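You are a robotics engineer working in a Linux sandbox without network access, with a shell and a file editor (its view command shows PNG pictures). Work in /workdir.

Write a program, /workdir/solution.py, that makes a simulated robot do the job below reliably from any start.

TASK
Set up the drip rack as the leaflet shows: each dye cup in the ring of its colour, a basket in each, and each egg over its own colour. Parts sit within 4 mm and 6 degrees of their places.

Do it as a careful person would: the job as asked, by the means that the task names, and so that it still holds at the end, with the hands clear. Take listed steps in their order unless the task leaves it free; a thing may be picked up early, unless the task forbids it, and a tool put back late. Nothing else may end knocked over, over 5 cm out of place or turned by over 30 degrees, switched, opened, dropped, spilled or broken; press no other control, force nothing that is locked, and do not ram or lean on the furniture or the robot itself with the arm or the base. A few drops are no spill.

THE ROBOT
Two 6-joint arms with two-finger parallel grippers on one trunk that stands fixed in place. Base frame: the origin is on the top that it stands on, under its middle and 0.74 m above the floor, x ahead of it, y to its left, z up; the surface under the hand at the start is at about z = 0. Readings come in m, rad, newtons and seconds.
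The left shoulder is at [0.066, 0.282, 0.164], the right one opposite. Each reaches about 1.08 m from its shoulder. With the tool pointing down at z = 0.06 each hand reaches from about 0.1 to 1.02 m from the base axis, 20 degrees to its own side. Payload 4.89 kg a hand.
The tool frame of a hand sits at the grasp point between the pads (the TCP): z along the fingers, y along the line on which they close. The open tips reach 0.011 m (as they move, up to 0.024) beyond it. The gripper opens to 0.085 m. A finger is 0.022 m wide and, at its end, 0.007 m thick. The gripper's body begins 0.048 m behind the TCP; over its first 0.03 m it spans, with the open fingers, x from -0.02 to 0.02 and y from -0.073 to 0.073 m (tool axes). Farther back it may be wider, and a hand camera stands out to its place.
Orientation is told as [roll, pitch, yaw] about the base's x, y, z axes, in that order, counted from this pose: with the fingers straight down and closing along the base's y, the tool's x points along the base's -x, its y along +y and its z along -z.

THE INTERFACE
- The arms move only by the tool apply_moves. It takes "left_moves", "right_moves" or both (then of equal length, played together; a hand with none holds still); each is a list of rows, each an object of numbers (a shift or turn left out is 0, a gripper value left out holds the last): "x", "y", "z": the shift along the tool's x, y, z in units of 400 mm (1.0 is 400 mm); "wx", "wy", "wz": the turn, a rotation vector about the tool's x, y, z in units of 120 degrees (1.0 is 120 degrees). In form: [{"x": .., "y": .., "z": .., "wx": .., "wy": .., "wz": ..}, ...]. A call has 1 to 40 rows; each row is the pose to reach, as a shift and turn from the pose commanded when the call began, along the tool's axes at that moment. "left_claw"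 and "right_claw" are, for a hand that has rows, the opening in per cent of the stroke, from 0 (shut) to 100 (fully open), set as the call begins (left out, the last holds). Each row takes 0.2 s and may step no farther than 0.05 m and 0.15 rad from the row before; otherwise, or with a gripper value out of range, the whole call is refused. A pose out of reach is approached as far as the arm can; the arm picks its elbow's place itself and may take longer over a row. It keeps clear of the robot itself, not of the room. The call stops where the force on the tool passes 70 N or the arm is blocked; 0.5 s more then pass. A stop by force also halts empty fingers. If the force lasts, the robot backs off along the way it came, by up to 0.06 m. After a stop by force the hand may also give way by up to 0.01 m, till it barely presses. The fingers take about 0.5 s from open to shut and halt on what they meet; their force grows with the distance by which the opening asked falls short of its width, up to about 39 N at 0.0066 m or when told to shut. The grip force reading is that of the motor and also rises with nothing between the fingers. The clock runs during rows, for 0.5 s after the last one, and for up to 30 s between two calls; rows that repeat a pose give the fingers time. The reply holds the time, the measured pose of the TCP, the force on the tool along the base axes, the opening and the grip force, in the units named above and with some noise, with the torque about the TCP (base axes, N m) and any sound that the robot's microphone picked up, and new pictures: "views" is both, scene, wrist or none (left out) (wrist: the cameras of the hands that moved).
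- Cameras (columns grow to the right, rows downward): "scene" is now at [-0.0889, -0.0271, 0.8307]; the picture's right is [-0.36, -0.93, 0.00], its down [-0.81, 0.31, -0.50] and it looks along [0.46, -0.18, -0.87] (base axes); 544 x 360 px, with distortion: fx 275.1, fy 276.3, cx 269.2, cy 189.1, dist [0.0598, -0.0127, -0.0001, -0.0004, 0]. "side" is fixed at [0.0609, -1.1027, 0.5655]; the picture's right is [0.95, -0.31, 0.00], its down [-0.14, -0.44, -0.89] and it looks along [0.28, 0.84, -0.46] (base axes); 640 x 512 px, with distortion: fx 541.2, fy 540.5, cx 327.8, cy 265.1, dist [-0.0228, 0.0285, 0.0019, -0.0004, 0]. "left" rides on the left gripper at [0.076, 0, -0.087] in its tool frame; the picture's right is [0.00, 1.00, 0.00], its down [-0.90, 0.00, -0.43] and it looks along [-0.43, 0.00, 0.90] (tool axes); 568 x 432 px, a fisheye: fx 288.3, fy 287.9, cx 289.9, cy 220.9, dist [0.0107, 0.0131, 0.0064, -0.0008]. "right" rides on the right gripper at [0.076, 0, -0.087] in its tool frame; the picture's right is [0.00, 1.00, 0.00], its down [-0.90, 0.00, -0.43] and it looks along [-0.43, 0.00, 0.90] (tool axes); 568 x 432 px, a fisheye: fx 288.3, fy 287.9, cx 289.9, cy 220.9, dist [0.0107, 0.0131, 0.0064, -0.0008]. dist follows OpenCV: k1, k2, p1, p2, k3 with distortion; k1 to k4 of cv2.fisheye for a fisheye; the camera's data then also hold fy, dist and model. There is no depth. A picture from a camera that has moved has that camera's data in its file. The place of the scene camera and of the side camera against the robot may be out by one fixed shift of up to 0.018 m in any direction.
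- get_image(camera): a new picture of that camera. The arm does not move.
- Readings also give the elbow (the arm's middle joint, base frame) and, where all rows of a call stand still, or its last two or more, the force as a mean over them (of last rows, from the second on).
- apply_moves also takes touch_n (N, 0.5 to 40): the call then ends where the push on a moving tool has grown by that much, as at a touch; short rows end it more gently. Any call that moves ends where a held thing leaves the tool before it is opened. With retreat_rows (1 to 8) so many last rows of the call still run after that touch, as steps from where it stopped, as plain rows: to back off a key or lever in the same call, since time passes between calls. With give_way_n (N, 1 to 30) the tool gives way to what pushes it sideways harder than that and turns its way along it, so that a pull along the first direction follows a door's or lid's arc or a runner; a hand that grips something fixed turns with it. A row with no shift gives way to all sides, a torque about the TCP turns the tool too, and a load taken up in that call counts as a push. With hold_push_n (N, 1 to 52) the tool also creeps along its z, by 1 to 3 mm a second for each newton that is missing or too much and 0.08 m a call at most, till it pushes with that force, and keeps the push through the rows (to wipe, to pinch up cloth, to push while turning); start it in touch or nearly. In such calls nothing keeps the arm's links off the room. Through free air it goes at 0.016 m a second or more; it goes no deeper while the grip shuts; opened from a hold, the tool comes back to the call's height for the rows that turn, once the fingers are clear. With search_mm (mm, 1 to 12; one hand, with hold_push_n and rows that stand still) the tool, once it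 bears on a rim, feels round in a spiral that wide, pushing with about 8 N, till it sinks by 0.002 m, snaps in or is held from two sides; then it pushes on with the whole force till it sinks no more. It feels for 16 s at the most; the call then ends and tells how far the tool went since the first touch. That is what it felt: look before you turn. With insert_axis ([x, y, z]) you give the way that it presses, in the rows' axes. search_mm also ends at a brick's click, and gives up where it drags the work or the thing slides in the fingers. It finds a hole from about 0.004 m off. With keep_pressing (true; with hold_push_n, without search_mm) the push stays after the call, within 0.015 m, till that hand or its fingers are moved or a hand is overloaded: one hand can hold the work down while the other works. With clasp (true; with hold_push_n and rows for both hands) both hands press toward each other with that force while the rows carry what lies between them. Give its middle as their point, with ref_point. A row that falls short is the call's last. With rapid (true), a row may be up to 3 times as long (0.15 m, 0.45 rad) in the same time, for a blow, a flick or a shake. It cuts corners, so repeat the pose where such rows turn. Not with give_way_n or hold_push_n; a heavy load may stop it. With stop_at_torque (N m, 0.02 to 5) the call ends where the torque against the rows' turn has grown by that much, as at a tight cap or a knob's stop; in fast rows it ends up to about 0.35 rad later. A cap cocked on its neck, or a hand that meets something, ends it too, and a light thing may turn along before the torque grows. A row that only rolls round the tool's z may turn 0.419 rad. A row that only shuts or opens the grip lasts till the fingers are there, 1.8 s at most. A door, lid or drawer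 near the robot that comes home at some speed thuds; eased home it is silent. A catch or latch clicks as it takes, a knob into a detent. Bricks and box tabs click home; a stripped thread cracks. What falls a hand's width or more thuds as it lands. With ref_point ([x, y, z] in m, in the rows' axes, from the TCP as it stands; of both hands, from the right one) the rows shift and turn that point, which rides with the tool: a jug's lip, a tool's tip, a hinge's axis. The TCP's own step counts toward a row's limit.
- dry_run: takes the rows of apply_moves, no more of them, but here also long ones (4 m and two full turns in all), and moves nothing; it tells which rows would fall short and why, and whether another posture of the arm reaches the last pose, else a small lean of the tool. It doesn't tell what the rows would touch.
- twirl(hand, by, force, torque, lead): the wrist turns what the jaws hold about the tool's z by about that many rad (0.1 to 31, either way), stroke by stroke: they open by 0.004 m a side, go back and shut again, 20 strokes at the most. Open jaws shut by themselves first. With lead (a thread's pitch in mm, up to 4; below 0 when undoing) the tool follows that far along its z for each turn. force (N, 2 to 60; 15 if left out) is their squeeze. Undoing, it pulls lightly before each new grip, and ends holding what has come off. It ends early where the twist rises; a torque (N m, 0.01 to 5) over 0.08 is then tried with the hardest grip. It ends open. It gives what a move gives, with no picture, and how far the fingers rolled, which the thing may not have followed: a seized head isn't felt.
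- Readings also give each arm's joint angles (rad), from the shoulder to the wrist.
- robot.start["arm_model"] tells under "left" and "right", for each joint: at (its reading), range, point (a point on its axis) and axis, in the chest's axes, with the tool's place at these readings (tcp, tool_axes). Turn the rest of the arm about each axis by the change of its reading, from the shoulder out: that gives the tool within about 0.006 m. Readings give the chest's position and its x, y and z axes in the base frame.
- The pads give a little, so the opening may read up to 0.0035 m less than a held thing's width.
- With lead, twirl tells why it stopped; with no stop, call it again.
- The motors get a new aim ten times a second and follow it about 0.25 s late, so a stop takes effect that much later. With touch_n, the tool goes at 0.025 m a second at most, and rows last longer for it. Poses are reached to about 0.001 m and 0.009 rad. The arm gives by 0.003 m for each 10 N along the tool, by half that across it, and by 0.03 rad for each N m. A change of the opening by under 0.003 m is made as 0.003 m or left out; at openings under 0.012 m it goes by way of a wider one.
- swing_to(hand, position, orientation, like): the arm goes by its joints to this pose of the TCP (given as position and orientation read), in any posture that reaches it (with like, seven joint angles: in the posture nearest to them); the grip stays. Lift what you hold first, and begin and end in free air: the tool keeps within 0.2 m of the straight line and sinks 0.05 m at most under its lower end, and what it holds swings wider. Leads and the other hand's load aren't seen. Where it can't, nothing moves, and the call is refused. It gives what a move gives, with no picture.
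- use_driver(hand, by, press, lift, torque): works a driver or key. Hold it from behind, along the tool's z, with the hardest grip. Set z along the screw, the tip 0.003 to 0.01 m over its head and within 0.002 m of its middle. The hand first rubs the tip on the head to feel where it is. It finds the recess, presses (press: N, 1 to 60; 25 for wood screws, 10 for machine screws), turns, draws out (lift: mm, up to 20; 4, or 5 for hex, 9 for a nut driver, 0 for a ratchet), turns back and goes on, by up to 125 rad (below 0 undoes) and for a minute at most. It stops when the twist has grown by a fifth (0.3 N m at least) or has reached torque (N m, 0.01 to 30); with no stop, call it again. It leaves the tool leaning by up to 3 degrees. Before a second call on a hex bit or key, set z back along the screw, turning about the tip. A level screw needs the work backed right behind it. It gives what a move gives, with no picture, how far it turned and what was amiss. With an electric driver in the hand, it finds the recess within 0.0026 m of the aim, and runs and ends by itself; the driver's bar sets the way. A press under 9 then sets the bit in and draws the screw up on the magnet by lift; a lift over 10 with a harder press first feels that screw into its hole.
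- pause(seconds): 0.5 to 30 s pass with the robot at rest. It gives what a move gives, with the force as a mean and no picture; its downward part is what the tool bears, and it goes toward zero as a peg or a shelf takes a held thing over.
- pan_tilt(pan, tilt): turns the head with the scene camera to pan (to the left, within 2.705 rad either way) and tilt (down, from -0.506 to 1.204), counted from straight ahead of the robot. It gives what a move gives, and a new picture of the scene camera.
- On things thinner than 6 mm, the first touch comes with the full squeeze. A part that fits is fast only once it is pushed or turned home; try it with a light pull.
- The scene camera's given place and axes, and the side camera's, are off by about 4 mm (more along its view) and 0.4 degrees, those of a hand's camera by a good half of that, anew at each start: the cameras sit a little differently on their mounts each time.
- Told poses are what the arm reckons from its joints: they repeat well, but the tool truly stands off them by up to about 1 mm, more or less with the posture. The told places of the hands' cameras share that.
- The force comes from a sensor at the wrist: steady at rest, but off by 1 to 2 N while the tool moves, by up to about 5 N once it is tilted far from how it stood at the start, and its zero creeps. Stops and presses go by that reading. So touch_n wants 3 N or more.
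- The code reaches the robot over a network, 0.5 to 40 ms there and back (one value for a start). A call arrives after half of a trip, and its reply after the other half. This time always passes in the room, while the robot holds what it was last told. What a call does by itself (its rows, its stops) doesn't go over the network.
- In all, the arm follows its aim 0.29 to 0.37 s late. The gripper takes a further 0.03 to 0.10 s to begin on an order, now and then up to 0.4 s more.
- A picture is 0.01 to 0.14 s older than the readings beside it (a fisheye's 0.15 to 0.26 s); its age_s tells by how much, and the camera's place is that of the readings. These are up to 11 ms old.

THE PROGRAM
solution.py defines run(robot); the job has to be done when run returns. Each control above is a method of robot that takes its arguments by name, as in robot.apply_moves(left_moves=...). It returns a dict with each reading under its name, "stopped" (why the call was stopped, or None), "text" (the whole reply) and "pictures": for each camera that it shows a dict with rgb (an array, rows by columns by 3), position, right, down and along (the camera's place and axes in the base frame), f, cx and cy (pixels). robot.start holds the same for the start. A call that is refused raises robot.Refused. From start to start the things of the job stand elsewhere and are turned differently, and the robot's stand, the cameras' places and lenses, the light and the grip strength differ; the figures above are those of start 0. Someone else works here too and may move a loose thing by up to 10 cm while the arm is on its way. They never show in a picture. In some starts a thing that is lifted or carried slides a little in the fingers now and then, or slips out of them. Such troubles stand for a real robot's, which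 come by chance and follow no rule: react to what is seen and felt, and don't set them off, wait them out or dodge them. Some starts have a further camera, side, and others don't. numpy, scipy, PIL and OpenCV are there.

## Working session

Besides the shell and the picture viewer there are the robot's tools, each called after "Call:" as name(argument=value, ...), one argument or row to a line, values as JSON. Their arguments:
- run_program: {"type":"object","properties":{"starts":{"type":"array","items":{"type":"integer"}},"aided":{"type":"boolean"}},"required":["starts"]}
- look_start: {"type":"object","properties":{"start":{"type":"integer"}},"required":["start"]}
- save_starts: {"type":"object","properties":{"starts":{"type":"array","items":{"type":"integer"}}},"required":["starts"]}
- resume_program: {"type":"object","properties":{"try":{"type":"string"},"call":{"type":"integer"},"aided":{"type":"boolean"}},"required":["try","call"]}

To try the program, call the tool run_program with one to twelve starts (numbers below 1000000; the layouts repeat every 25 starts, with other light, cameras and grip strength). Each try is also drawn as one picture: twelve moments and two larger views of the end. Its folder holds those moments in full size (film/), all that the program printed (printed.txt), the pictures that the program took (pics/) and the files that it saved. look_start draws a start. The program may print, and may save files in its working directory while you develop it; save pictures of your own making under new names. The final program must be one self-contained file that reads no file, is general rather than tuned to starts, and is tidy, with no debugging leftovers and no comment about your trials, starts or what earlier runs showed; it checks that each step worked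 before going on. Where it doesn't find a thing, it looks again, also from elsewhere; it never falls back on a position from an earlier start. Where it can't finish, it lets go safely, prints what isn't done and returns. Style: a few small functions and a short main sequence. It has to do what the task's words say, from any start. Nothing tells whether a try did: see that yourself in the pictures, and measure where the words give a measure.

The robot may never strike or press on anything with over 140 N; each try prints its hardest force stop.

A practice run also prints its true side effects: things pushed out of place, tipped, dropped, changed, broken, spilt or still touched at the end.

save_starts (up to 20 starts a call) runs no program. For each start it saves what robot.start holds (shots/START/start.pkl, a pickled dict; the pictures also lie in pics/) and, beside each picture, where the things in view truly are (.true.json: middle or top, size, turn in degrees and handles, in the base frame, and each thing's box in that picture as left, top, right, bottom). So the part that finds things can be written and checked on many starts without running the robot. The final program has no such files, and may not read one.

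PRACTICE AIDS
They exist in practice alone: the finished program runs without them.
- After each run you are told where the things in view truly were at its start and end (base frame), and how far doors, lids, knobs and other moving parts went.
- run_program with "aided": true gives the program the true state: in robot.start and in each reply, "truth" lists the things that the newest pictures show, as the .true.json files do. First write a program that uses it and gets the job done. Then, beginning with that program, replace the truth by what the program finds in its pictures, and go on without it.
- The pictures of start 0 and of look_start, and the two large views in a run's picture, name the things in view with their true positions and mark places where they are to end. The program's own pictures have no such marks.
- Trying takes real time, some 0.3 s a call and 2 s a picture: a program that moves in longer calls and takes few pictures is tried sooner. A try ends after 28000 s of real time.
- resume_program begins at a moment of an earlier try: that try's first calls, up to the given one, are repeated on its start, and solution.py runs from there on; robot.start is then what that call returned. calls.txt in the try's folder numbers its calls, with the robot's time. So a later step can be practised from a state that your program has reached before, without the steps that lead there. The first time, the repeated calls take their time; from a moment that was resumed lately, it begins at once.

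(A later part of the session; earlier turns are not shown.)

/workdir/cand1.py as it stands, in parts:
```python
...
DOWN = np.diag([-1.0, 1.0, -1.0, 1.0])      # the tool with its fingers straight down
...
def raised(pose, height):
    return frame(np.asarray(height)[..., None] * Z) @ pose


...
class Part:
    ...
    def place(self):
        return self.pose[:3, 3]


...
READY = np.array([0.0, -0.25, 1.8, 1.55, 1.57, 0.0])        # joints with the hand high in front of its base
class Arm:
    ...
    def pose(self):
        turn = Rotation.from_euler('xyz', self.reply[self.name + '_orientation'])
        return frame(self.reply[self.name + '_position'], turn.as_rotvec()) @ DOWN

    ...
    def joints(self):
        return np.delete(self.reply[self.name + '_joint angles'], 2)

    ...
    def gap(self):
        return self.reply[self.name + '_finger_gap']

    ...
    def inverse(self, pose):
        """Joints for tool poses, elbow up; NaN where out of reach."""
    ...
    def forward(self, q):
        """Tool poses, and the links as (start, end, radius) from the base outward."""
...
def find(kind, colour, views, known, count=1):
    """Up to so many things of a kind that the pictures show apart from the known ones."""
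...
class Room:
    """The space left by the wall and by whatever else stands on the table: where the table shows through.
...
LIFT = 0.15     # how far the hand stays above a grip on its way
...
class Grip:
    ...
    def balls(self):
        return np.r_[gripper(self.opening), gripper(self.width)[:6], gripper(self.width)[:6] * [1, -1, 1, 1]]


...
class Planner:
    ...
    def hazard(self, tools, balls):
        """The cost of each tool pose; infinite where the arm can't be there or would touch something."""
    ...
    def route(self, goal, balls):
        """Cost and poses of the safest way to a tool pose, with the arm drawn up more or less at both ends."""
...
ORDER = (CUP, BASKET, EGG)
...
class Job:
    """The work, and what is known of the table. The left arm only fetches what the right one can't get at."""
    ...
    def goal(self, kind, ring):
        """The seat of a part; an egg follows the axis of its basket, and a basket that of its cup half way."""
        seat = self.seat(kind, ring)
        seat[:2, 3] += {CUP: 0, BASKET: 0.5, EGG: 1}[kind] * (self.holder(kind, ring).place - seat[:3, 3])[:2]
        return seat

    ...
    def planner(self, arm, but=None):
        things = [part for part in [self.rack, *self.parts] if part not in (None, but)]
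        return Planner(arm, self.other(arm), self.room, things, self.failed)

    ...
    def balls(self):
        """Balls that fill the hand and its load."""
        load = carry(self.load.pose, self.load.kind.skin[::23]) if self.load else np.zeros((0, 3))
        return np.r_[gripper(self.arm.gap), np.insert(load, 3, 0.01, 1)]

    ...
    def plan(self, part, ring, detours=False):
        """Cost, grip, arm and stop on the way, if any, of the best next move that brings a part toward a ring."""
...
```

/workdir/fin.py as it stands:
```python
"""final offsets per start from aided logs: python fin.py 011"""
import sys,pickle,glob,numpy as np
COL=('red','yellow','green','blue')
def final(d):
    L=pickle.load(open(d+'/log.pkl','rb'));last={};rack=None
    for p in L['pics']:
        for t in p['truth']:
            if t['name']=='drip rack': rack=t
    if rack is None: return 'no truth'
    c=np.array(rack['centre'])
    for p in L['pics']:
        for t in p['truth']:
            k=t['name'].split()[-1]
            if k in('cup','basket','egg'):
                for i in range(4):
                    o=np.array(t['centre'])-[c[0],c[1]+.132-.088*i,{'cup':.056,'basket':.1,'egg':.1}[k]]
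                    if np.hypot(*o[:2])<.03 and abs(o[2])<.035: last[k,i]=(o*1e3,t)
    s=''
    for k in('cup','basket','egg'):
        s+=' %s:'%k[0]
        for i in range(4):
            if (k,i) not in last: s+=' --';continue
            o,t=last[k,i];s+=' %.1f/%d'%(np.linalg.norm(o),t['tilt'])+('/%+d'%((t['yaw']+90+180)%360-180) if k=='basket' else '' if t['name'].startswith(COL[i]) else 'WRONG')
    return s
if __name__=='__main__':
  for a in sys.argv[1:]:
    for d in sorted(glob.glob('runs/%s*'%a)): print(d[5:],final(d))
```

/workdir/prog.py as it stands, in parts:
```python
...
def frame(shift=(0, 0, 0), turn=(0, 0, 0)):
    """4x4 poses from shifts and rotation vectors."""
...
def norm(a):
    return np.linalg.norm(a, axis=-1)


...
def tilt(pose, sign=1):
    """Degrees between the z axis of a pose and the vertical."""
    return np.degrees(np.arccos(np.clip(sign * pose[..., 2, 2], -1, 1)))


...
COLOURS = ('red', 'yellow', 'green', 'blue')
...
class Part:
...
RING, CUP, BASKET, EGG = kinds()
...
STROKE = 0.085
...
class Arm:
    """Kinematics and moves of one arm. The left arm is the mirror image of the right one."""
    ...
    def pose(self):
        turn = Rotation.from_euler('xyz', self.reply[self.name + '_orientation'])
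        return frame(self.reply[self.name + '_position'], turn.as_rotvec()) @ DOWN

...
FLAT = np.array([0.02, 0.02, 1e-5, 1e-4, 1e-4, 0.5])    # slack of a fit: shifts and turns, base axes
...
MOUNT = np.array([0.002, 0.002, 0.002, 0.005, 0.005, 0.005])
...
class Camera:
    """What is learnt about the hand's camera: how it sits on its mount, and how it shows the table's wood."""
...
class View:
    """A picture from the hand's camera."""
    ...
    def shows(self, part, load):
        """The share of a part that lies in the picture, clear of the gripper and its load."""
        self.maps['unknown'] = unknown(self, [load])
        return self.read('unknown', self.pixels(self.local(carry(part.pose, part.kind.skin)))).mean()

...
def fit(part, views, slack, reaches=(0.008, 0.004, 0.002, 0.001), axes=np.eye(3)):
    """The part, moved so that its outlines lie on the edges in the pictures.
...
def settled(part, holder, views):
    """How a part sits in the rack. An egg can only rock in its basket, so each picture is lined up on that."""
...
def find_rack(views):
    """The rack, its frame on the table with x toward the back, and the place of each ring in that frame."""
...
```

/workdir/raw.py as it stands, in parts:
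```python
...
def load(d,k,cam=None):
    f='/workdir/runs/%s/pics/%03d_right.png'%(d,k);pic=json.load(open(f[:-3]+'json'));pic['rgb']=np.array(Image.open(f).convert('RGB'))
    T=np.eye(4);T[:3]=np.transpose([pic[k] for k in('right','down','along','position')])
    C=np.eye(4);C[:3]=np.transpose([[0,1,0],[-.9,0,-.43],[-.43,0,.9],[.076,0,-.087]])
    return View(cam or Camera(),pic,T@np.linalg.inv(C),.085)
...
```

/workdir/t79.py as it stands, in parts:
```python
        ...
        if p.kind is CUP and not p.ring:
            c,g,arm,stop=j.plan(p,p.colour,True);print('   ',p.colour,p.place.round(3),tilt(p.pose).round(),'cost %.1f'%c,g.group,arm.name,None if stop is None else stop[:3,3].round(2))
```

Call:
run_program(
  starts=[900,901,902,903,904,905,906,907,908,923],
)

```text
start 900: the program ran to its end; ended at 1229 s after 562 calls; force stops 0; side effects: none; picture: runs/028_start900/film.png
truly, at the start (base frame, m): red dye cup middle [0.383, 0.049, 0.038], turned -63.0 degrees; drip basket middle [0.202, -0.422, 0.026], turned 161.0 degrees; red egg middle [0.179, -0.1, 0.021], turned 49.0 degrees; yellow dye cup middle [0.221, 0.135, 0.038], turned -82.0 degrees; drip basket middle [0.185, -0.534, 0.026], turned 110.0 degrees; yellow egg middle [0.39, 0.151, 0.021], turned 105.0 degrees; green dye cup middle [0.163, 0.009, 0.038], turned -145.0 degrees; drip basket middle [0.347, -0.502, 0.026], turned -87.0 degrees; green egg middle [0.41, -0.594, 0.021], turned 156.0 degrees; blue dye cup middle [0.518, 0.119, 0.038], turned -169.0 degrees; drip basket middle [0.602, -0.527, 0.026], turned 21.0 degrees; blue egg middle [0.28, 0.0, 0.021], turned 79.0 degrees; clear cover middle [0.412, 0.28, 0.054], turned -90.0 degrees; green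 pen holder middle [0.34, -0.755, 0.042], turned -90.0 degrees; thumb nut middle [0.272, -0.76, 0.008], turned -90.0 degrees; egg tray middle [0.435, 0.465, 0.021], turned -90.0 degrees
truly, at the end (base frame, m): red dye cup middle [0.416, -0.072, 0.056], turned -168.0 degrees; drip basket middle [0.415, -0.159, 0.1], turned -91.0 degrees; red egg middle [0.416, -0.072, 0.1], turned 139.0 degrees; yellow dye cup middle [0.416, -0.16, 0.056], turned 115.0 degrees; drip basket middle [0.416, -0.072, 0.1], turned -89.0 degrees; yellow egg middle [0.415, -0.159, 0.1], turned 176.0 degrees; green dye cup middle [0.416, -0.249, 0.056], turned 109.0 degrees; drip basket middle [0.417, -0.249, 0.1], turned -90.0 degrees; green egg middle [0.417, -0.249, 0.1], turned 101.0 degrees; blue dye cup middle [0.417, -0.336, 0.056], turned -155.0 degrees; drip basket middle [0.416, -0.337, 0.1], turned -90.0 degrees; blue egg middle [0.416, -0.337, 0.1], turned 147.0 degrees; drip rack middle [0.417, -0.205, 0.025], turned -90.0 degrees; egg holder middle [0.272, -0.205, 0.007], turned -90.0 degrees; leaflet middle [0.591, -0.244, 0.133], turned -88.0 degrees; steel post middle [0.262, 0.245, 0.066], turned -90.0 degrees
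Looking afresh: the white basket has gone.

start 901: the program ran to its end; ended at 1194 s after 559 calls; force stops 0; side effects: none; picture: runs/028_start901/film.png
truly, at the start (base frame, m): red dye cup middle [0.106, 0.103, 0.038], turned 24.0 degrees; drip basket middle [0.188, -0.365, 0.026], turned -96.0 degrees; red egg middle [0.241, 0.103, 0.021], turned 94.0 degrees; yellow dye cup middle [0.348, 0.184, 0.038], turned 170.0 degrees; drip basket middle [0.258, -0.469, 0.026], turned -73.0 degrees; yellow egg middle [0.373, 0.082, 0.021], turned -90.0 degrees; green dye cup middle [0.139, -0.197, 0.038], turned -2.0 degrees; drip basket middle [0.375, -0.44, 0.026], turned -76.0 degrees; green egg middle [0.033, -0.229, 0.021], turned 36.0 degrees; blue dye cup middle [0.495, 0.133, 0.038], turned -64.0 degrees; drip basket middle [0.493, -0.459, 0.026], turned 160.0 degrees; blue egg middle [0.129, -0.073, 0.021], turned -137.0 degrees; leaflet middle [0.549, -0.161, 0.133], turned -91.0 degrees; clear cover middle [0.362, 0.33, 0.054], turned -90.0 degrees; drip rack middle [0.367, -0.155, 0.025], turned -90.0 degrees; steel post middle [0.212, 0.295, 0.066], turned -90.0 degrees
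truly, at the end (base frame, m): red dye cup middle [0.368, -0.023, 0.056], turned 26.0 degrees; drip basket middle [0.369, -0.286, 0.1], turned -88.0 degrees; red egg middle [0.368, -0.022, 0.1], turned 176.0 degrees; yellow dye cup middle [0.368, -0.111, 0.056], turned -22.0 degrees; drip basket middle [0.367, -0.023, 0.1], turned -89.0 degrees; yellow egg middle [0.368, -0.111, 0.1], turned 160.0 degrees; green dye cup middle [0.368, -0.2, 0.056], turned 72.0 degrees; drip basket middle [0.368, -0.111, 0.1], turned -88.0 degrees; green egg middle [0.369, -0.201, 0.1], turned 117.0 degrees; blue dye cup middle [0.368, -0.287, 0.056], turned -139.0 degrees; drip basket middle [0.368, -0.201, 0.1], turned -93.0 degrees; blue egg middle [0.369, -0.286, 0.1], turned 145.0 degrees; drip rack middle [0.367, -0.155, 0.025], turned -90.0 degrees; leaflet middle [0.549, -0.161, 0.133], turned -91.0 degrees; egg holder middle [0.222, -0.155, 0.007], turned -90.0 degrees; steel post middle [0.212, 0.295, 0.066], turned -90.0 degrees

start 902: the program ran to its end; ended at 1322 s after 602 calls; force stops 0; side effects: none; picture: runs/028_start902/film.png
truly, at the start (base frame, m): red dye cup middle [0.355, 0.219, 0.038], turned 108.0 degrees; drip basket middle [0.148, -0.284, 0.026], turned 11.0 degrees; red egg middle [0.3, -0.297, 0.021], turned 113.0 degrees; yellow dye cup middle [0.31, 0.116, 0.038], turned -84.0 degrees; drip basket middle [0.261, -0.419, 0.026], turned -100.0 degrees; yellow egg middle [0.145, 0.094, 0.021], turned 145.0 degrees; green dye cup middle [0.461, 0.172, 0.038], turned 34.0 degrees; drip basket middle [0.382, -0.407, 0.026], turned -82.0 degrees; green egg middle [0.169, -0.028, 0.021], turned 45.0 degrees; blue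 dye cup middle [0.638, 0.182, 0.038], turned -33.0 degrees; drip basket middle [0.584, -0.426, 0.026], turned -126.0 degrees; blue egg middle [0.185, -0.165, 0.021], turned -38.0 degrees; leaflet middle [0.595, -0.111, 0.133], turned -88.0 degrees; clear cover middle [0.412, 0.38, 0.054], turned -90.0 degrees; drip rack middle [0.417, -0.105, 0.025], turned -90.0 degrees; steel post middle [0.262, 0.345, 0.066], turned -90.0 degrees
truly, at the end (base frame, m): red dye cup middle [0.416, 0.027, 0.056], turned 3.0 degrees; drip basket middle [0.418, -0.063, 0.1], turned -90.0 degrees; red egg middle [0.417, 0.028, 0.1], turned -175.0 degrees; yellow dye cup middle [0.417, -0.062, 0.056], turned 5.0 degrees; drip basket middle [0.417, 0.028, 0.1], turned -90.0 degrees; yellow egg middle [0.418, -0.063, 0.1], turned -144.0 degrees; green dye cup middle [0.418, -0.149, 0.056], turned -71.0 degrees; drip basket middle [0.417, -0.237, 0.1], turned -90.0 degrees; green egg middle [0.417, -0.148, 0.1], turned 125.0 degrees; blue dye cup middle [0.417, -0.237, 0.056], turned 84.0 degrees; drip basket middle [0.417, -0.148, 0.1], turned -88.0 degrees; blue egg middle [0.417, -0.238, 0.1], turned 162.0 degrees; drip rack middle [0.417, -0.105, 0.025], turned -90.0 degrees; leaflet middle [0.595, -0.111, 0.133], turned -88.0 degrees; egg holder middle [0.272, -0.105, 0.007], turned -90.0 degrees; steel post middle [0.262, 0.345, 0.066], turned -90.0 degrees

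start 903: the program ran to its end; ended at 1445 s after 650 calls; force stops 0; side effects: none; picture: runs/028_start903/film.png
truly, at the start (base frame, m): red dye cup middle [0.411, -0.055, 0.038], turned -88.0 degrees; drip basket middle [0.372, -0.678, 0.026], turned 172.0 degrees; red egg middle [0.159, -0.215, 0.021], turned 95.0 degrees; yellow dye cup middle [0.082, -0.116, 0.038], turned 3.0 degrees; drip basket middle [0.181, -0.614, 0.026], turned -101.0 degrees; yellow egg middle [0.307, -0.113, 0.021], turned -61.0 degrees; green dye cup middle [0.191, -0.082, 0.038], turned -115.0 degrees; drip basket middle [0.615, -0.598, 0.026], turned -11.0 degrees; green egg middle [0.196, -0.339, 0.021], turned -86.0 degrees; blue dye cup middle [0.506, 0.007, 0.038], turned 87.0 degrees; drip basket middle [0.464, -0.569, 0.026], turned -102.0 degrees; blue egg middle [0.23, -0.49, 0.021], turned -35.0 degrees; clear cover middle [0.412, 0.18, 0.054], turned -90.0 degrees; leaflet middle [0.608, -0.29, 0.133], turned -90.0 degrees; drip rack middle [0.417, -0.305, 0.025], turned -90.0 degrees; steel post middle [0.262, 0.145, 0.066], turned -90.0 degrees
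truly, at the end (base frame, m): red dye cup middle [0.416, -0.173, 0.056], turned -69.0 degrees; drip basket middle [0.415, -0.172, 0.1], turned -91.0 degrees; red egg middle [0.415, -0.172, 0.1], turned 165.0 degrees; yellow dye cup middle [0.417, -0.262, 0.056], turned -56.0 degrees; drip basket middle [0.417, -0.35, 0.1], turned -91.0 degrees; yellow egg middle [0.417, -0.261, 0.1], turned 139.0 degrees; green dye cup middle [0.417, -0.35, 0.056], turned -26.0 degrees; drip basket middle [0.416, -0.439, 0.1], turned -90.0 degrees; green egg middle [0.417, -0.35, 0.1], turned 146.0 degrees; blue dye cup middle [0.417, -0.438, 0.056], turned 103.0 degrees; drip basket middle [0.417, -0.262, 0.1], turned -90.0 degrees; blue egg middle [0.417, -0.439, 0.1], turned 26.0 degrees; drip rack middle [0.417, -0.305, 0.025], turned -90.0 degrees; egg holder middle [0.272, -0.305, 0.007], turned -90.0 degrees; leaflet middle [0.608, -0.29, 0.133], turned -90.0 degrees; steel post middle [0.262, 0.145, 0.066], turned -90.0 degrees
Looking afresh: the white basket has gone.

start 904: the program ran to its end; ended at 1324 s after 622 calls; force stops 0; side effects: none; picture: runs/028_start904/film.png
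truly, at the start (base frame, m): red dye cup middle [0.104, 0.026, 0.038], turned 94.0 degrees; drip basket middle [0.304, -0.523, 0.026], turned 17.0 degrees; red egg middle [0.288, -0.331, 0.035], turned -88.0 degrees; yellow dye cup middle [0.325, 0.004, 0.038], turned 174.0 degrees; drip basket middle [0.14, -0.61, 0.026], turned 154.0 degrees; yellow egg middle [0.166, -0.279, 0.021], turned 100.0 degrees; green dye cup middle [0.149, -0.13, 0.038], turned 125.0 degrees; drip basket middle [0.28, -0.641, 0.026], turned -73.0 degrees; green egg middle [0.29, -0.098, 0.021], turned -153.0 degrees; blue dye cup middle [0.548, 0.077, 0.038], turned 27.0 degrees; drip basket middle [0.587, -0.611, 0.026], turned -9.0 degrees; blue egg middle [0.183, -0.377, 0.021], turned 155.0 degrees; clear cover middle [0.412, 0.18, 0.054], turned -90.0 degrees; green pen holder middle [0.34, -0.855, 0.042], turned -90.0 degrees; leaflet middle [0.586, -1.02, 0.133], turned -90.0 degrees; thumb nut middle [0.272, -0.86, 0.008], turned -90.0 degrees
truly, at the end (base frame, m): red dye cup middle [0.416, -0.173, 0.056], turned 92.0 degrees; drip basket middle [0.416, -0.438, 0.1], turned -89.0 degrees; red egg middle [0.417, -0.174, 0.1], turned 153.0 degrees; yellow dye cup middle [0.417, -0.261, 0.056], turned 100.0 degrees; drip basket middle [0.417, -0.174, 0.1], turned -89.0 degrees; yellow egg middle [0.418, -0.261, 0.1], turned 146.0 degrees; green dye cup middle [0.417, -0.35, 0.056], turned -100.0 degrees; drip basket middle [0.417, -0.35, 0.1], turned -92.0 degrees; green egg middle [0.417, -0.35, 0.1], turned 146.0 degrees; blue dye cup middle [0.417, -0.437, 0.056], turned -146.0 degrees; drip basket middle [0.418, -0.261, 0.1], turned -90.0 degrees; blue egg middle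 [0.417, -0.438, 0.1], turned -147.0 degrees; drip rack middle [0.417, -0.305, 0.025], turned -90.0 degrees; leaflet middle [0.591, -0.261, 0.133], turned -90.0 degrees; egg holder middle [0.287, -0.297, 0.007], turned -88.0 degrees; steel post middle [0.262, 0.145, 0.066], turned -90.0 degrees
Looking afresh: something is in the way.
Looking afresh: something is in the way.

start 905: the program ran to its end; ended at 1068 s after 460 calls; force stops 0; side effects: none; picture: runs/028_start905/film.png
truly, at the start (base frame, m): red dye cup middle [0.375, 0.096, 0.038], turned 159.0 degrees; drip basket middle [0.192, -0.383, 0.026], turned -78.0 degrees; red egg middle [0.294, -0.219, 0.035], turned -87.0 degrees; yellow dye cup middle [0.219, 0.125, 0.038], turned -74.0 degrees; drip basket middle [0.201, -0.528, 0.026], turned 119.0 degrees; yellow egg middle [0.173, -0.29, 0.021], turned 101.0 degrees; green dye cup middle [0.131, 0.024, 0.038], turned 90.0 degrees; drip basket middle [0.365, -0.505, 0.026], turned -43.0 degrees; green egg middle [0.127, -0.078, 0.021], turned 49.0 degrees; blue dye cup middle [0.501, 0.138, 0.038], turned 30.0 degrees; drip basket middle [0.522, -0.54, 0.026], turned 173.0 degrees; blue egg middle [0.179, -0.18, 0.021], turned 134.0 degrees; leaflet middle [0.608, -0.156, 0.133], turned -89.0 degrees; clear cover middle [0.412, 0.28, 0.054], turned -90.0 degrees; drip rack middle [0.417, -0.205, 0.025], turned -90.0 degrees; egg tray middle [0.435, 0.465, 0.021], turned -90.0 degrees
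truly, at the end (base frame, m): red dye cup middle [0.417, -0.072, 0.056], turned 113.0 degrees; drip basket middle [0.418, -0.335, 0.1], turned -93.0 degrees; red egg middle [0.416, -0.072, 0.1], turned 2.0 degrees; yellow dye cup middle [0.417, -0.16, 0.056], turned 31.0 degrees; drip basket middle [0.417, -0.161, 0.1], turned -90.0 degrees; yellow egg middle [0.417, -0.161, 0.1], turned 132.0 degrees; green dye cup middle [0.418, -0.249, 0.056], turned -63.0 degrees; drip basket middle [0.416, -0.072, 0.1], turned -93.0 degrees; green egg middle [0.418, -0.25, 0.1], turned -31.0 degrees; blue dye cup middle [0.417, -0.336, 0.056], turned -105.0 degrees; drip basket middle [0.418, -0.25, 0.1], turned -87.0 degrees; blue egg middle [0.418, -0.335, 0.1], turned -32.0 degrees; drip rack middle [0.417, -0.205, 0.025], turned -90.0 degrees; egg holder middle [0.292, -0.185, 0.007], turned -87.0 degrees; leaflet middle [0.608, -0.156, 0.133], turned -89.0 degrees; steel post middle [0.262, 0.245, 0.066], turned -90.0 degrees

start 906: the program ran to its end; ended at 1302 s after 576 calls; force stops 0; side effects: none; picture: runs/028_start906/film.png
truly, at the start (base frame, m): red dye cup middle [0.119, 0.06, 0.038], turned 110.0 degrees; drip basket middle [0.15, -0.234, 0.026], turned -71.0 degrees; red egg middle [0.263, -0.544, 0.021], turned 111.0 degrees; yellow dye cup middle [0.269, 0.023, 0.038], turned -1.0 degrees; drip basket middle [0.406, -0.468, 0.026], turned 169.0 degrees; yellow egg middle [0.18, -0.346, 0.021], turned 81.0 degrees; green dye cup middle [0.149, -0.079, 0.038], turned -156.0 degrees; drip basket middle [0.403, -0.586, 0.026], turned 28.0 degrees; green egg middle [0.294, -0.411, 0.021], turned -129.0 degrees; blue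 dye cup middle [0.513, 0.116, 0.038], turned -14.0 degrees; drip basket middle [0.563, -0.502, 0.026], turned 153.0 degrees; blue egg middle [0.358, 0.033, 0.021], turned -102.0 degrees; leaflet middle [0.592, -0.204, 0.133], turned -87.0 degrees; clear cover middle [0.412, 0.28, 0.054], turned -90.0 degrees; drip rack middle [0.417, -0.205, 0.025], turned -90.0 degrees; steel post middle [0.262, 0.245, 0.066], turned -90.0 degrees
truly, at the end (base frame, m): red dye cup middle [0.419, -0.074, 0.056], turned -23.0 degrees; drip basket middle [0.418, -0.249, 0.1], turned -88.0 degrees; red egg middle [0.419, -0.073, 0.1], turned -138.0 degrees; yellow dye cup middle [0.417, -0.161, 0.056], turned 165.0 degrees; drip basket middle [0.418, -0.336, 0.1], turned -91.0 degrees; yellow egg middle [0.418, -0.161, 0.1], turned 176.0 degrees; green dye cup middle [0.418, -0.249, 0.056], turned -65.0 degrees; drip basket middle [0.419, -0.073, 0.1], turned -89.0 degrees; green egg middle [0.418, -0.249, 0.1], turned 161.0 degrees; blue dye cup middle [0.418, -0.336, 0.056], turned -104.0 degrees; drip basket middle [0.417, -0.161, 0.1], turned -89.0 degrees; blue egg middle [0.418, -0.336, 0.1], turned 148.0 degrees; drip rack middle [0.417, -0.205, 0.025], turned -90.0 degrees; leaflet middle [0.592, -0.204, 0.133], turned -87.0 degrees; egg holder middle [0.272, -0.205, 0.007], turned -90.0 degrees; steel post middle [0.262, 0.245, 0.066], turned -90.0 degrees

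start 907: the program ran to its end; ended at 1232 s after 536 calls; force stops 0; side effects: none; picture: runs/028_start907/film.png
truly, at the start (base frame, m): red dye cup middle [0.302, -0.085, 0.038], turned -129.0 degrees; drip basket middle [0.23, -0.515, 0.026], turned -76.0 degrees; red egg middle [0.295, -0.339, 0.035], turned -87.0 degrees; yellow dye cup middle [0.316, 0.036, 0.038], turned -142.0 degrees; drip basket middle [0.22, -0.634, 0.026], turned -99.0 degrees; yellow egg middle [0.416, 0.049, 0.021], turned -38.0 degrees; green dye cup middle [0.183, -0.123, 0.038], turned -169.0 degrees; drip basket middle [0.333, -0.628, 0.026], turned -135.0 degrees; green egg middle [0.208, -0.413, 0.021], turned 152.0 degrees; blue dye cup middle [0.514, -0.013, 0.038], turned -86.0 degrees; drip basket middle [0.587, -0.609, 0.026], turned 154.0 degrees; blue egg middle [0.168, -0.216, 0.021], turned 103.0 degrees; green pen holder middle [0.34, -0.855, 0.042], turned -90.0 degrees; clear cover middle [0.412, 0.18, 0.054], turned -90.0 degrees; leaflet middle [0.585, -1.02, 0.133], turned -90.0 degrees; thumb nut middle [0.272, -0.86, 0.008], turned -90.0 degrees
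truly, at the end (base frame, m): red dye cup middle [0.417, -0.172, 0.056], turned 170.0 degrees; drip basket middle [0.418, -0.259, 0.1], turned -91.0 degrees; red egg middle [0.418, -0.172, 0.1], turned 169.0 degrees; yellow dye cup middle [0.417, -0.26, 0.056], turned 113.0 degrees; drip basket middle [0.419, -0.348, 0.1], turned -90.0 degrees; yellow egg middle [0.418, -0.259, 0.1], turned 147.0 degrees; green dye cup middle [0.418, -0.349, 0.056], turned -34.0 degrees; drip basket middle [0.418, -0.172, 0.1], turned -90.0 degrees; green egg middle [0.419, -0.348, 0.1], turned -39.0 degrees; blue dye cup middle [0.417, -0.436, 0.056], turned 169.0 degrees; drip basket middle [0.418, -0.436, 0.1], turned -89.0 degrees; blue egg middle [0.418, -0.436, 0.1], turned -138.0 degrees; drip rack middle [0.417, -0.305, 0.025], turned -90.0 degrees; egg holder middle [0.294, -0.306, 0.007], turned -87.0 degrees; leaflet middle [0.614, -0.31, 0.133], turned -90.0 degrees; steel post middle [0.262, 0.145, 0.066], turned -90.0 degrees

start 908: the program ran to its end; ended at 1108 s after 504 calls; force stops 0; side effects: none; picture: runs/028_start908/film.png
truly, at the start (base frame, m): red dye cup middle [0.21, -0.392, 0.038], turned 57.0 degrees; drip basket middle [0.176, -0.63, 0.026], turned -178.0 degrees; red egg middle [0.317, -0.809, 0.021], turned -9.0 degrees; yellow dye cup middle [0.6, -0.296, 0.038], turned 6.0 degrees; drip basket middle [0.133, -0.821, 0.026], turned -58.0 degrees; yellow egg middle [0.272, -0.503, 0.035], turned -90.0 degrees; green dye cup middle [0.213, -0.282, 0.038], turned 172.0 degrees; drip basket middle [0.454, -0.911, 0.026], turned 90.0 degrees; green egg middle [0.146, -0.537, 0.021], turned -62.0 degrees; blue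 dye cup middle [0.469, -0.308, 0.038], turned 147.0 degrees; drip basket middle [0.555, -0.918, 0.026], turned 160.0 degrees; blue egg middle [0.324, -0.432, 0.021], turned -163.0 degrees; clear cover middle [0.412, -0.12, 0.054], turned -90.0 degrees; leaflet middle [0.591, -0.613, 0.133], turned -88.0 degrees; egg tray middle [0.435, 0.065, 0.021], turned -90.0 degrees; drip rack middle [0.417, -0.605, 0.025], turned -90.0 degrees
truly, at the end (base frame, m): red dye cup middle [0.417, -0.473, 0.056], turned 103.0 degrees; drip basket middle [0.416, -0.559, 0.1], turned -93.0 degrees; red egg middle [0.417, -0.474, 0.1], turned -139.0 degrees; yellow dye cup middle [0.416, -0.56, 0.056], turned -160.0 degrees; drip basket middle [0.417, -0.736, 0.1], turned -88.0 degrees; yellow egg middle [0.416, -0.559, 0.1], turned -166.0 degrees; green dye cup middle [0.416, -0.648, 0.056], turned -113.0 degrees; drip basket middle [0.417, -0.474, 0.1], turned -88.0 degrees; green egg middle [0.417, -0.648, 0.1], turned -134.0 degrees; blue dye cup middle [0.418, -0.736, 0.056], turned -137.0 degrees; drip basket middle [0.416, -0.648, 0.1], turned -91.0 degrees; blue egg middle [0.417, -0.736, 0.1], turned -145.0 degrees; drip rack middle [0.417, -0.605, 0.025], turned -90.0 degrees; leaflet middle [0.591, -0.613, 0.133], turned -88.0 degrees; egg holder middle [0.272, -0.605, 0.007], turned -90.0 degrees; steel post middle [0.262, -0.155, 0.066], turned -90.0 degrees
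Looking afresh: the white basket has gone.

start 923: the program ran to its end; ended at 1106 s after 479 calls; force stops 0; side effects: none; picture: runs/028_start923/film.png
truly, at the start (base frame, m): red dye cup middle [0.379, -0.412, 0.038], turned -22.0 degrees; drip basket middle [0.255, -0.911, 0.026], turned -70.0 degrees; red egg middle [0.139, -0.606, 0.021], turned -85.0 degrees; yellow dye cup middle [0.268, -0.34, 0.038], turned 55.0 degrees; drip basket middle [0.311, -1.018, 0.026], turned -85.0 degrees; yellow egg middle [0.142, -0.729, 0.021], turned -172.0 degrees; green dye cup middle [0.206, -0.449, 0.038], turned 86.0 degrees; drip basket middle [0.424, -0.97, 0.026], turned 82.0 degrees; green egg middle [0.159, -0.99, 0.021], turned -168.0 degrees; blue dye cup middle [0.535, -0.407, 0.038], turned 115.0 degrees; drip basket middle [0.544, -1.02, 0.026], turned 76.0 degrees; blue egg middle [0.144, -0.868, 0.021], turned 80.0 degrees; egg tray middle [0.435, -0.035, 0.021], turned -90.0 degrees; leaflet middle [0.621, 0.145, 0.133], turned -90.0 degrees; clear cover middle [0.412, -0.22, 0.054], turned -90.0 degrees; egg tray middle [0.277, -0.035, 0.021], turned -90.0 degrees
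truly, at the end (base frame, m): red dye cup middle [0.416, -0.573, 0.056], turned -64.0 degrees; drip basket middle [0.417, -0.835, 0.1], turned -91.0 degrees; red egg middle [0.416, -0.572, 0.1], turned -129.0 degrees; yellow dye cup middle [0.417, -0.66, 0.056], turned 25.0 degrees; drip basket middle [0.418, -0.659, 0.1], turned -89.0 degrees; yellow egg middle [0.418, -0.659, 0.1], turned -149.0 degrees; green dye cup middle [0.418, -0.75, 0.056], turned -94.0 degrees; drip basket middle [0.419, -0.749, 0.1], turned -89.0 degrees; green egg middle [0.419, -0.749, 0.1], turned -132.0 degrees; blue dye cup middle [0.417, -0.836, 0.056], turned 175.0 degrees; drip basket middle [0.416, -0.572, 0.1], turned -86.0 degrees; blue egg middle [0.417, -0.835, 0.1], turned -166.0 degrees; drip rack middle [0.417, -0.705, 0.025], turned -90.0 degrees; leaflet middle [0.585, -0.727, 0.133], turned -91.0 degrees; egg holder middle [0.272, -0.705, 0.007], turned -90.0 degrees; steel post middle [0.262, -0.255, 0.066], turned -90.0 degrees
Looking afresh: something is in the way.
```

```bash
cd /workdir && cat > chk.py <<'E'
"""measure the end state of unaided runs from their saved pictures: python chk.py 028"""
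from prog import *
import pickle,json,glob,os,sys
from PIL import Image
from multiprocessing import Pool
S=pickle.load(open('/workdir/shots/0/start.pkl','rb'))
def told(p):
    T=np.eye(4);T[:3]=np.transpose([p[k] for k in('right','down','along','position')]);return T
class R0: start=S
CAM=np.linalg.inv(Arm(R0,'right').pose)@told(S['pictures']['right'])
def pics(d):
    F=sorted([f for f in glob.glob(d+'/pics/*_right.png') if not os.path.basename(f).startswith('000_')],key=lambda f:int(os.path.basename(f).split('_')[0]))
    J=[json.load(open(f[:-3]+'json')) for f in F];return F,J,np.array([told(j)@np.linalg.inv(CAM) for j in J])
def one(d):
    F,J,T=pics(d);cam=Camera()
    def view(i): return View(cam,dict(J[i],rgb=np.array(Image.open(F[i]).convert('RGB'))),T[i],STROKE)
    first=next(i for i in range(len(T)) if abs(T[i,2,3]-.33)>.01)
    V=[view(i) for i in range(first+4)];rack,slots=find_rack(V[:first]);rack=fit(rack,V,np.r_[FLAT,MOUNT]);del V
    aim=T[:,:3,3]+.075*T[:,:3,2];out=[];groups={}
    for c in COLOURS:
        seat=rack.pose@frame(slots[c]+EGG.seat*Z);idx=np.nonzero(norm(aim-seat[:3,3])<.004)[0]
        g=[idx[-1]]
        while g[0]-1 in idx and len(g)<4: g.insert(0,g[0]-1)
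        groups[c]=g
    end=list(range(max(g[0] for g in groups.values()),len(T)))
    for c in COLOURS:
        res=[]
        for g in groups[c],end:
            V=[view(i) for i in g];b=Part(BASKET,'white',rack.pose@frame(slots[c]+BASKET.seat*Z),ring=c)
            V=[v for v in V if v.shows(b,Part(EGG,c,frame(-Z)))>.4]
            res.append(settled(Part(EGG,c,rack.pose@frame(slots[c]+EGG.seat*Z),ring=c),b,V))
        out.append('%s %.1f(m%.2f) end %.1f'%(c[0],tilt(res[0].pose),res[0].match,tilt(res[1].pose)))
    return os.path.basename(d)+'  '+' | '.join(out)
if __name__=='__main__':
    for r in Pool(2).map(one,sorted(glob.glob('runs/%s*'%sys.argv[1]))): print(r)
E
time python chk.py 028; python chk.py 025_start72[012]; python fin.py 025_start72[012] | sed -E 's/ c:.* e:/ e:/'
```

```text
028_start900  r 1.7(m0.75) end 2.2 | y 0.9(m0.69) end 0.9 | g 1.2(m0.73) end 1.1 | b 0.8(m0.72) end 0.2
028_start901  r 2.9(m0.75) end 3.0 | y 3.1(m0.73) end 2.9 | g 0.7(m0.70) end 1.3 | b 2.0(m0.70) end 2.3
028_start902  r 1.9(m0.73) end 2.0 | y 1.3(m0.70) end 0.7 | g 0.7(m0.66) end 1.4 | b 2.5(m0.71) end 2.6
028_start903  r 2.7(m0.72) end 2.7 | y 1.7(m0.73) end 1.3 | g 1.3(m0.72) end 1.0 | b 2.1(m0.67) end 2.6
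028_start904  r 1.1(m0.77) end 2.0 | y 0.7(m0.75) end 1.6 | g 2.2(m0.76) end 2.1 | b 0.3(m0.71) end 0.2
028_start905  r 0.3(m0.72) end 0.6 | y 2.0(m0.71) end 2.7 | g 0.9(m0.68) end 0.3 | b 1.4(m0.72) end 1.0
028_start906  r 0.8(m0.77) end 1.0 | y 1.6(m0.73) end 2.3 | g 2.6(m0.75) end 2.5 | b 1.3(m0.69) end 1.6
028_start907  r 0.6(m0.71) end 0.4 | y 2.1(m0.69) end 2.8 | g 1.3(m0.69) end 1.4 | b 1.1(m0.71) end 1.1
028_start908  r 2.0(m0.75) end 1.8 | y 0.2(m0.71) end 0.7 | g 0.7(m0.70) end 0.5 | b 1.6(m0.68) end 1.8
028_start923  r 1.6(m0.77) end 1.7 | y 1.5(m0.73) end 2.1 | g 0.4(m0.65) end 1.3 | b 1.4(m0.69) end 1.9
025_start720  r 1.2(m0.73) end 1.5 | y 2.5(m0.70) end 1.2 | g 0.6(m0.71) end 1.2 | b 2.6(m0.69) end 4.6
025_start721  r 1.2(m0.78) end 1.2 | y 0.6(m0.70) end 0.5 | g 2.6(m0.70) end 1.9 | b 0.3(m0.74) end 2.0
025_start722  r 0.8(m0.73) end 0.6 | y 1.7(m0.72) end 2.2 | g 3.1(m0.72) end 3.2 | b 2.0(m0.68) end 1.5
025_start720  e: 2.2/1 1.4/2 2.2/1 2.0/3
025_start721  e: 1.4/2 2.2/1 1.0/2 0.0/0
025_start722  e: 1.0/1 1.0/2 2.0/3 2.0/1
real	0m49.048s
user	1m17.783s
sys	0m1.013s
```

View /workdir/runs/028_start904/film.png

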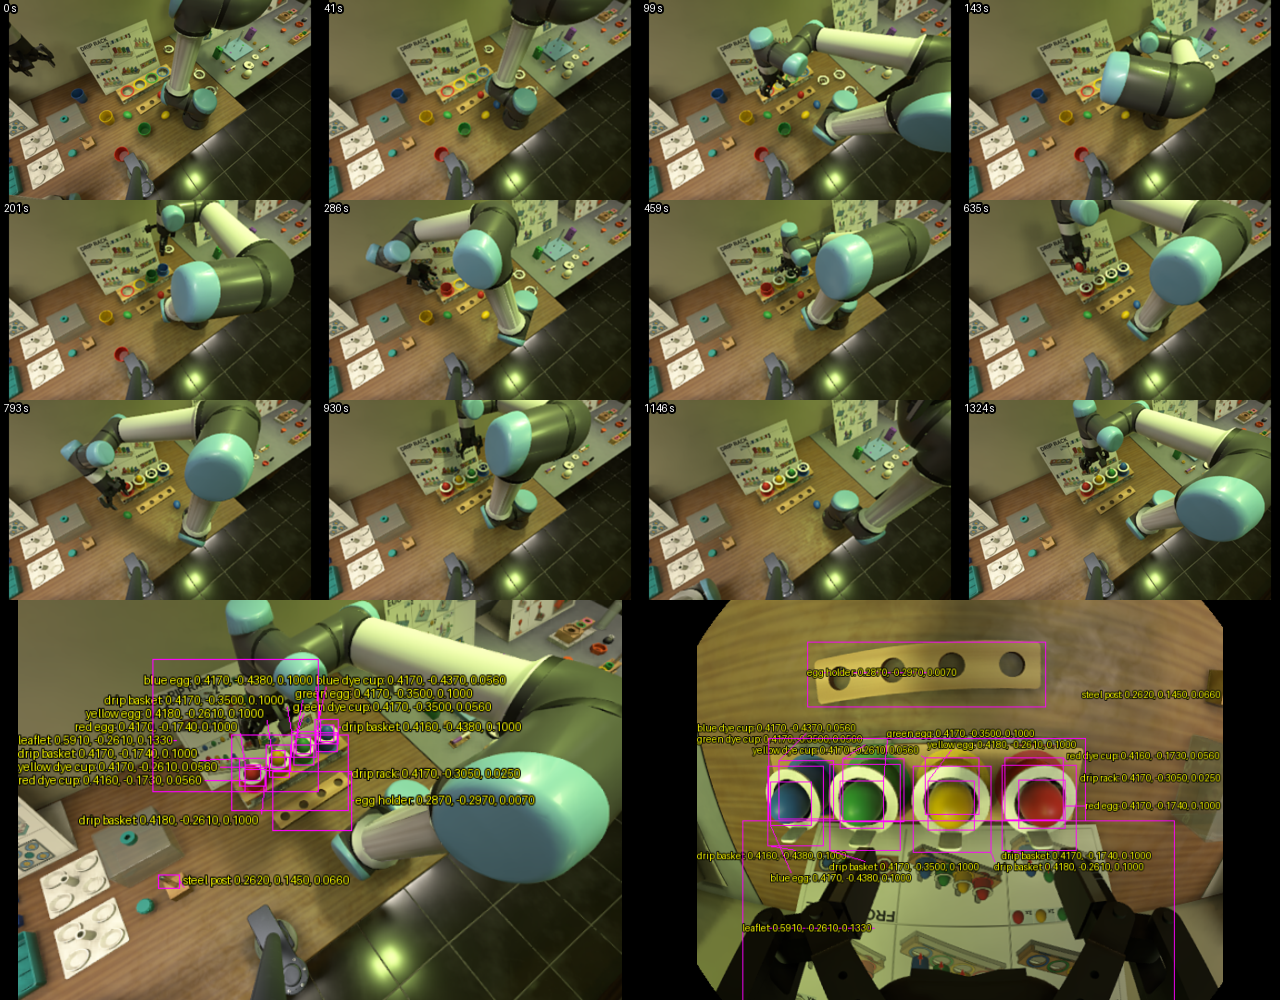

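```bash
cd /workdir && cat > t81.py <<'E'
from chk import *
for s in sys.argv[1:]:
    d=glob.glob('runs/028_start'+s)[0];F,J,T=pics(d);sw=abs(T[:,2,3]-.33)<.004
    print(s,[k for k in J[0]])
    for i in range(5,len(T)):
        if sw[i] and not sw[i-1]:
            print('  survey at',os.path.basename(F[i]))
            for k in range(i-4,i): print('     ',os.path.basename(F[k]),T[k,:3,3].round(3),'lean %.0f'%tilt(T[k],-1),'z',T[k,:3,2].round(2),'y',T[k,:3,1].round(2))
E
python t81.py 904 923; head -5 runs/028_start904/calls.txt; cat runs/028_start904/printed.txt
```

```text
904 ['position', 'right', 'down', 'along', 'f', 'cx', 'cy', 'fy', 'dist', 'model', 'age_s']
  survey at 412_right.png
      396_right.png [ 0.292 -0.098  0.089] lean 30 z [-0.45 -0.22 -0.87] y [-0.45  0.89  0.  ]
      401_right.png [ 0.292 -0.098  0.189] lean 30 z [-0.45 -0.22 -0.86] y [-0.44  0.9   0.  ]
      403_right.png [ 0.192 -0.     0.19 ] lean 30 z [-0.25  0.44 -0.86] y [0.86 0.5  0.  ]
      405_right.png [ 0.192 -0.     0.09 ] lean 30 z [-0.24  0.43 -0.87] y [0.87 0.5  0.  ]
  survey at 498_right.png
      463_right.png [ 0.396 -0.394  0.159] lean 40 z [ 0.27  0.58 -0.77] y [-0.91  0.42 -0.  ]
      465_right.png [ 0.437 -0.395  0.158] lean 40 z [-0.27  0.58 -0.77] y [-0.91 -0.42  0.01]
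      469_right.png [ 0.439 -0.329  0.169] lean 25 z [-0.29 -0.3  -0.91] y [ 0.71 -0.7   0.  ]
      471_right.png [ 0.397 -0.307  0.159] lean 40 z [ 0.28 -0.58 -0.77] y [0.9  0.43 0.  ]
923 ['position', 'right', 'down', 'along', 'f', 'cx', 'cy', 'fy', 'dist', 'model', 'age_s']
  survey at 168_right.png
      152_right.png [ 0.43  -0.654  0.174] lean 10 z [-0.16 -0.07 -0.98] y [ 0.42 -0.91 -0.  ]
      154_right.png [ 0.399 -0.615  0.158] lean 40 z [ 0.28 -0.58 -0.77] y [0.91 0.42 0.01]
      157_right.png [ 0.207 -0.447  0.222] lean 30 z [-0.36 -0.35 -0.87] y [-0.71  0.71  0.  ]
      159_right.png [ 0.204 -0.448  0.123] lean 30 z [-0.36 -0.35 -0.87] y [-0.71  0.71  0.  ]
1 1.6 s swing_to
2 3.2 s swing_to
3 4.8 s swing_to
4 6.3 s swing_to
5 7.2 s swing_to
Looking afresh: something is in the way.
Looking afresh: something is in the way.
```

```bash
cd /workdir && ls runs/028_start904/pics | grep left; sed -n '400,414p' runs/028_start904/calls.txt | tr '\n' ';'; echo; sed -n '468,500p' runs/028_start904/calls.txt | tr '\n' ';'; echo; sed -n '155,170p' runs/028_start923/calls.txt | tr '\n' ';'; echo; cat > t82.py <<'E'
from chk import *
for s,a,b in (('904',436,472),('904',525,600),('923',195,225)):
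    d=glob.glob('runs/028_start'+s)[0];F,J,T=pics(d)
    for k in range(len(F)):
        n=int(os.path.basename(F[k]).split('_')[0])
        if a<=n<=b and abs(T[k,2,3]-.33)>.004 and not .15<T[k,2,3]<.18: print(s,n,T[k,:3,3].round(3),'lean %.0f'%tilt(T[k],-1),'z',T[k,:3,2].round(2),'y',T[k,:3,1].round(2))
E
python t82.py
```

```text
000_left.json
000_left.png
590_left.json
590_left.png
592_left.json
592_left.png
597_left.json
597_left.png
600_left.json
600_left.png
602_left.json
602_left.png
400 899.7 s apply_moves;401 903.7 s apply_moves;402 904.8 s apply_moves;403 906.6 s apply_moves;404 907.7 s apply_moves;405 908.6 s apply_moves;406 911.1 s apply_moves;407 912.8 s apply_moves;408 914.2 s apply_moves;409 915.5 s apply_moves;410 920.1 s apply_moves;411 921.1 s apply_moves;412 923.7 s apply_moves;413 924.8 s apply_moves;414 930.4 s apply_moves;
468 1028.3 s apply_moves;469 1029.3 s apply_moves;470 1031.2 s apply_moves;471 1032.3 s apply_moves;472 1045.1 s swing_to;473 1046.7 s swing_to;474 1048.5 s swing_to;475 1049.3 s swing_to;476 1050.2 s swing_to;477 1052.0 s swing_to;478 1053.7 s swing_to;479 1055.3 s swing_to;480 1056.8 s swing_to;481 1058.1 s apply_moves;482 1059.0 s apply_moves;483 1060.0 s apply_moves;484 1061.6 s swing_to;485 1063.2 s swing_to;486 1064.9 s swing_to;487 1066.6 s swing_to;488 1067.5 s swing_to;489 1068.4 s swing_to;490 1070.1 s swing_to;491 1071.8 s swing_to;492 1073.4 s swing_to;493 1075.0 s swing_to;494 1079.0 s apply_moves;495 1080.1 s apply_moves;496 1082.0 s apply_moves;497 1083.0 s apply_moves;498 1085.0 s apply_moves;499 1086.0 s apply_moves;500 1087.9 s apply_moves;
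155 329.5 s apply_moves;156 330.6 s apply_moves;157 332.6 s apply_moves;158 333.7 s apply_moves;159 335.6 s apply_moves;160 336.7 s apply_moves;161 338.7 s apply_moves;162 339.7 s apply_moves;163 341.7 s apply_moves;164 342.8 s apply_moves;165 363.1 s apply_moves;166 364.2 s apply_moves;167 365.6 s apply_moves;168 366.6 s apply_moves;169 367.6 s apply_moves;170 370.1 s apply_moves;
904 446 [0.188 0.015 0.081] lean 45 z [ 0.37 -0.61 -0.71] y [0.86 0.51 0.01]
904 454 [ 0.411 -0.346  0.273] lean 45 z [ 0.49 -0.51 -0.71] y [-0.71 -0.7   0.01]
923 200 [ 0.206 -0.447  0.222] lean 45 z [-0.5  -0.49 -0.71] y [-0.71  0.71  0.01]
923 202 [ 0.206 -0.448  0.122] lean 45 z [-0.5  -0.5  -0.71] y [-0.7   0.71 -0.  ]
923 207 [ 0.205 -0.447  0.226] lean 45 z [-0.5  -0.5  -0.71] y [-0.71  0.7   0.01]
923 211 [ 0.418 -0.747  0.244] lean 45 z [ 0.51  0.49 -0.71] y [ 0.7  -0.71  0.  ]
923 213 [ 0.419 -0.746  0.145] lean 45 z [ 0.5   0.49 -0.71] y [ 0.7  -0.71  0.  ]
```

```bash
cd /workdir && cat > t83.py <<'E'
from chk import *
d='runs/028_start904';F,J,T=pics(d);j=Job(R0);cam=j.right.camera
def view(i): return View(cam,dict(J[i],rgb=np.array(Image.open(F[i]).convert('RGB'))),T[i],STROKE)
V=[view(i) for i in range(18)];rack,j.slots=find_rack(V[:14]);j.rack=fit(rack,V,np.r_[FLAT,MOUNT])
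k=[i for i,f in enumerate(F) if '498_' in f][0];V=[view(i) for i in range(k,k+14)]
j.parts=[Part(kind,c if kind is not BASKET else 'white',j.seat(kind,c),ring=c) for kind in ORDER for c in COLOURS if (kind,c)!=(EGG,'blue')]
egg=find(EGG,'blue',V,j.parts)[0];j.parts.append(egg);j.room=Room(V,[j.rack,*j.parts],j.right.base);print(egg.place.round(3))
def put(arm,q):
    p=arm.forward(q)[0]@DOWN;arm.reply={arm.name+'_position':p[:3,3],arm.name+'_orientation':Rotation.from_matrix(p[:3,:3]).as_euler('xyz'),arm.name+'_joint angles':np.insert(q,2,0),arm.name+'_finger_gap':.085}
for _ in range(4):
    cost,grip,arm,stop=j.plan(egg,'blue',True);j.arm=arm;put(arm,READY);goal=raised(egg.pose@grip.pose,LIFT);pl=j.planner(arm)
    c,way=pl.route(goal,j.balls());print(arm.name,'cost %.1f'%cost,grip.group,'lean %.0f'%tilt(goal,-1),goal[:3,2].round(2),'route',c,'goal hazard open',pl.hazard(goal[None],j.balls()),'grip',pl.hazard(goal[None],grip.balls),arm.inverse(goal).round(2))
    print('   ',pl.hazard(way[::24],j.balls()).round(0));j.failed.append(goal)
E
python t83.py
```

```text
[ 0.183 -0.378  0.021]
left cost 16.7 (0.002, -105, 0) lean 15 [-0.24  0.11 -0.97] route inf goal hazard open [inf] grip [1.900524] [ 1.19  0.96  0.52  1.29  1.39 -2.39]
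    [ 0.  0.  0.  0.  0.  0.  0.  0.  0.  0.  0.  0.  0.  0.  0.  0.  0. inf
 inf inf inf inf inf inf inf]
left cost 18.6 (0.002, 105, 0) lean 21 [-0.34 -0.12 -0.93] route inf goal hazard open [inf] grip [1.69707258] [1.13 0.77 0.93 1.66 1.2  0.66]
    [ 0.  0.  0.  0.  0.  0.  0.  0.  0.  0.  0.  0.  0.  0.  0.  0.  0. inf
 inf inf inf inf inf inf inf]
left cost 20.6 (0.002, 120, 0) lean 33 [-0.55  0.   -0.84] route 4.132302273319963 goal hazard open [1.73205806] grip [1.46477037] [1.09 0.94 0.61 1.26 1.07 0.51]
    [0. 0. 0. 0. 0. 0. 0. 0. 0. 0. 0. 0. 0. 0. 0. 0. 0. 0. 0. 0. 0. 0. 0. 0.
 0.]
left cost 22.7 (0.002, -105, 0) lean 15 [-0.24  0.11 -0.97] route inf goal hazard open [inf] grip [1.900524] [ 1.19  0.96  0.52  1.29  1.39 -2.39]
    [ 0.  0.  0.  0.  0.  0.  0.  0.  0.  0.  0.  0.  0.  0.  0.  0.  0. inf
 inf inf inf inf inf inf inf]
```

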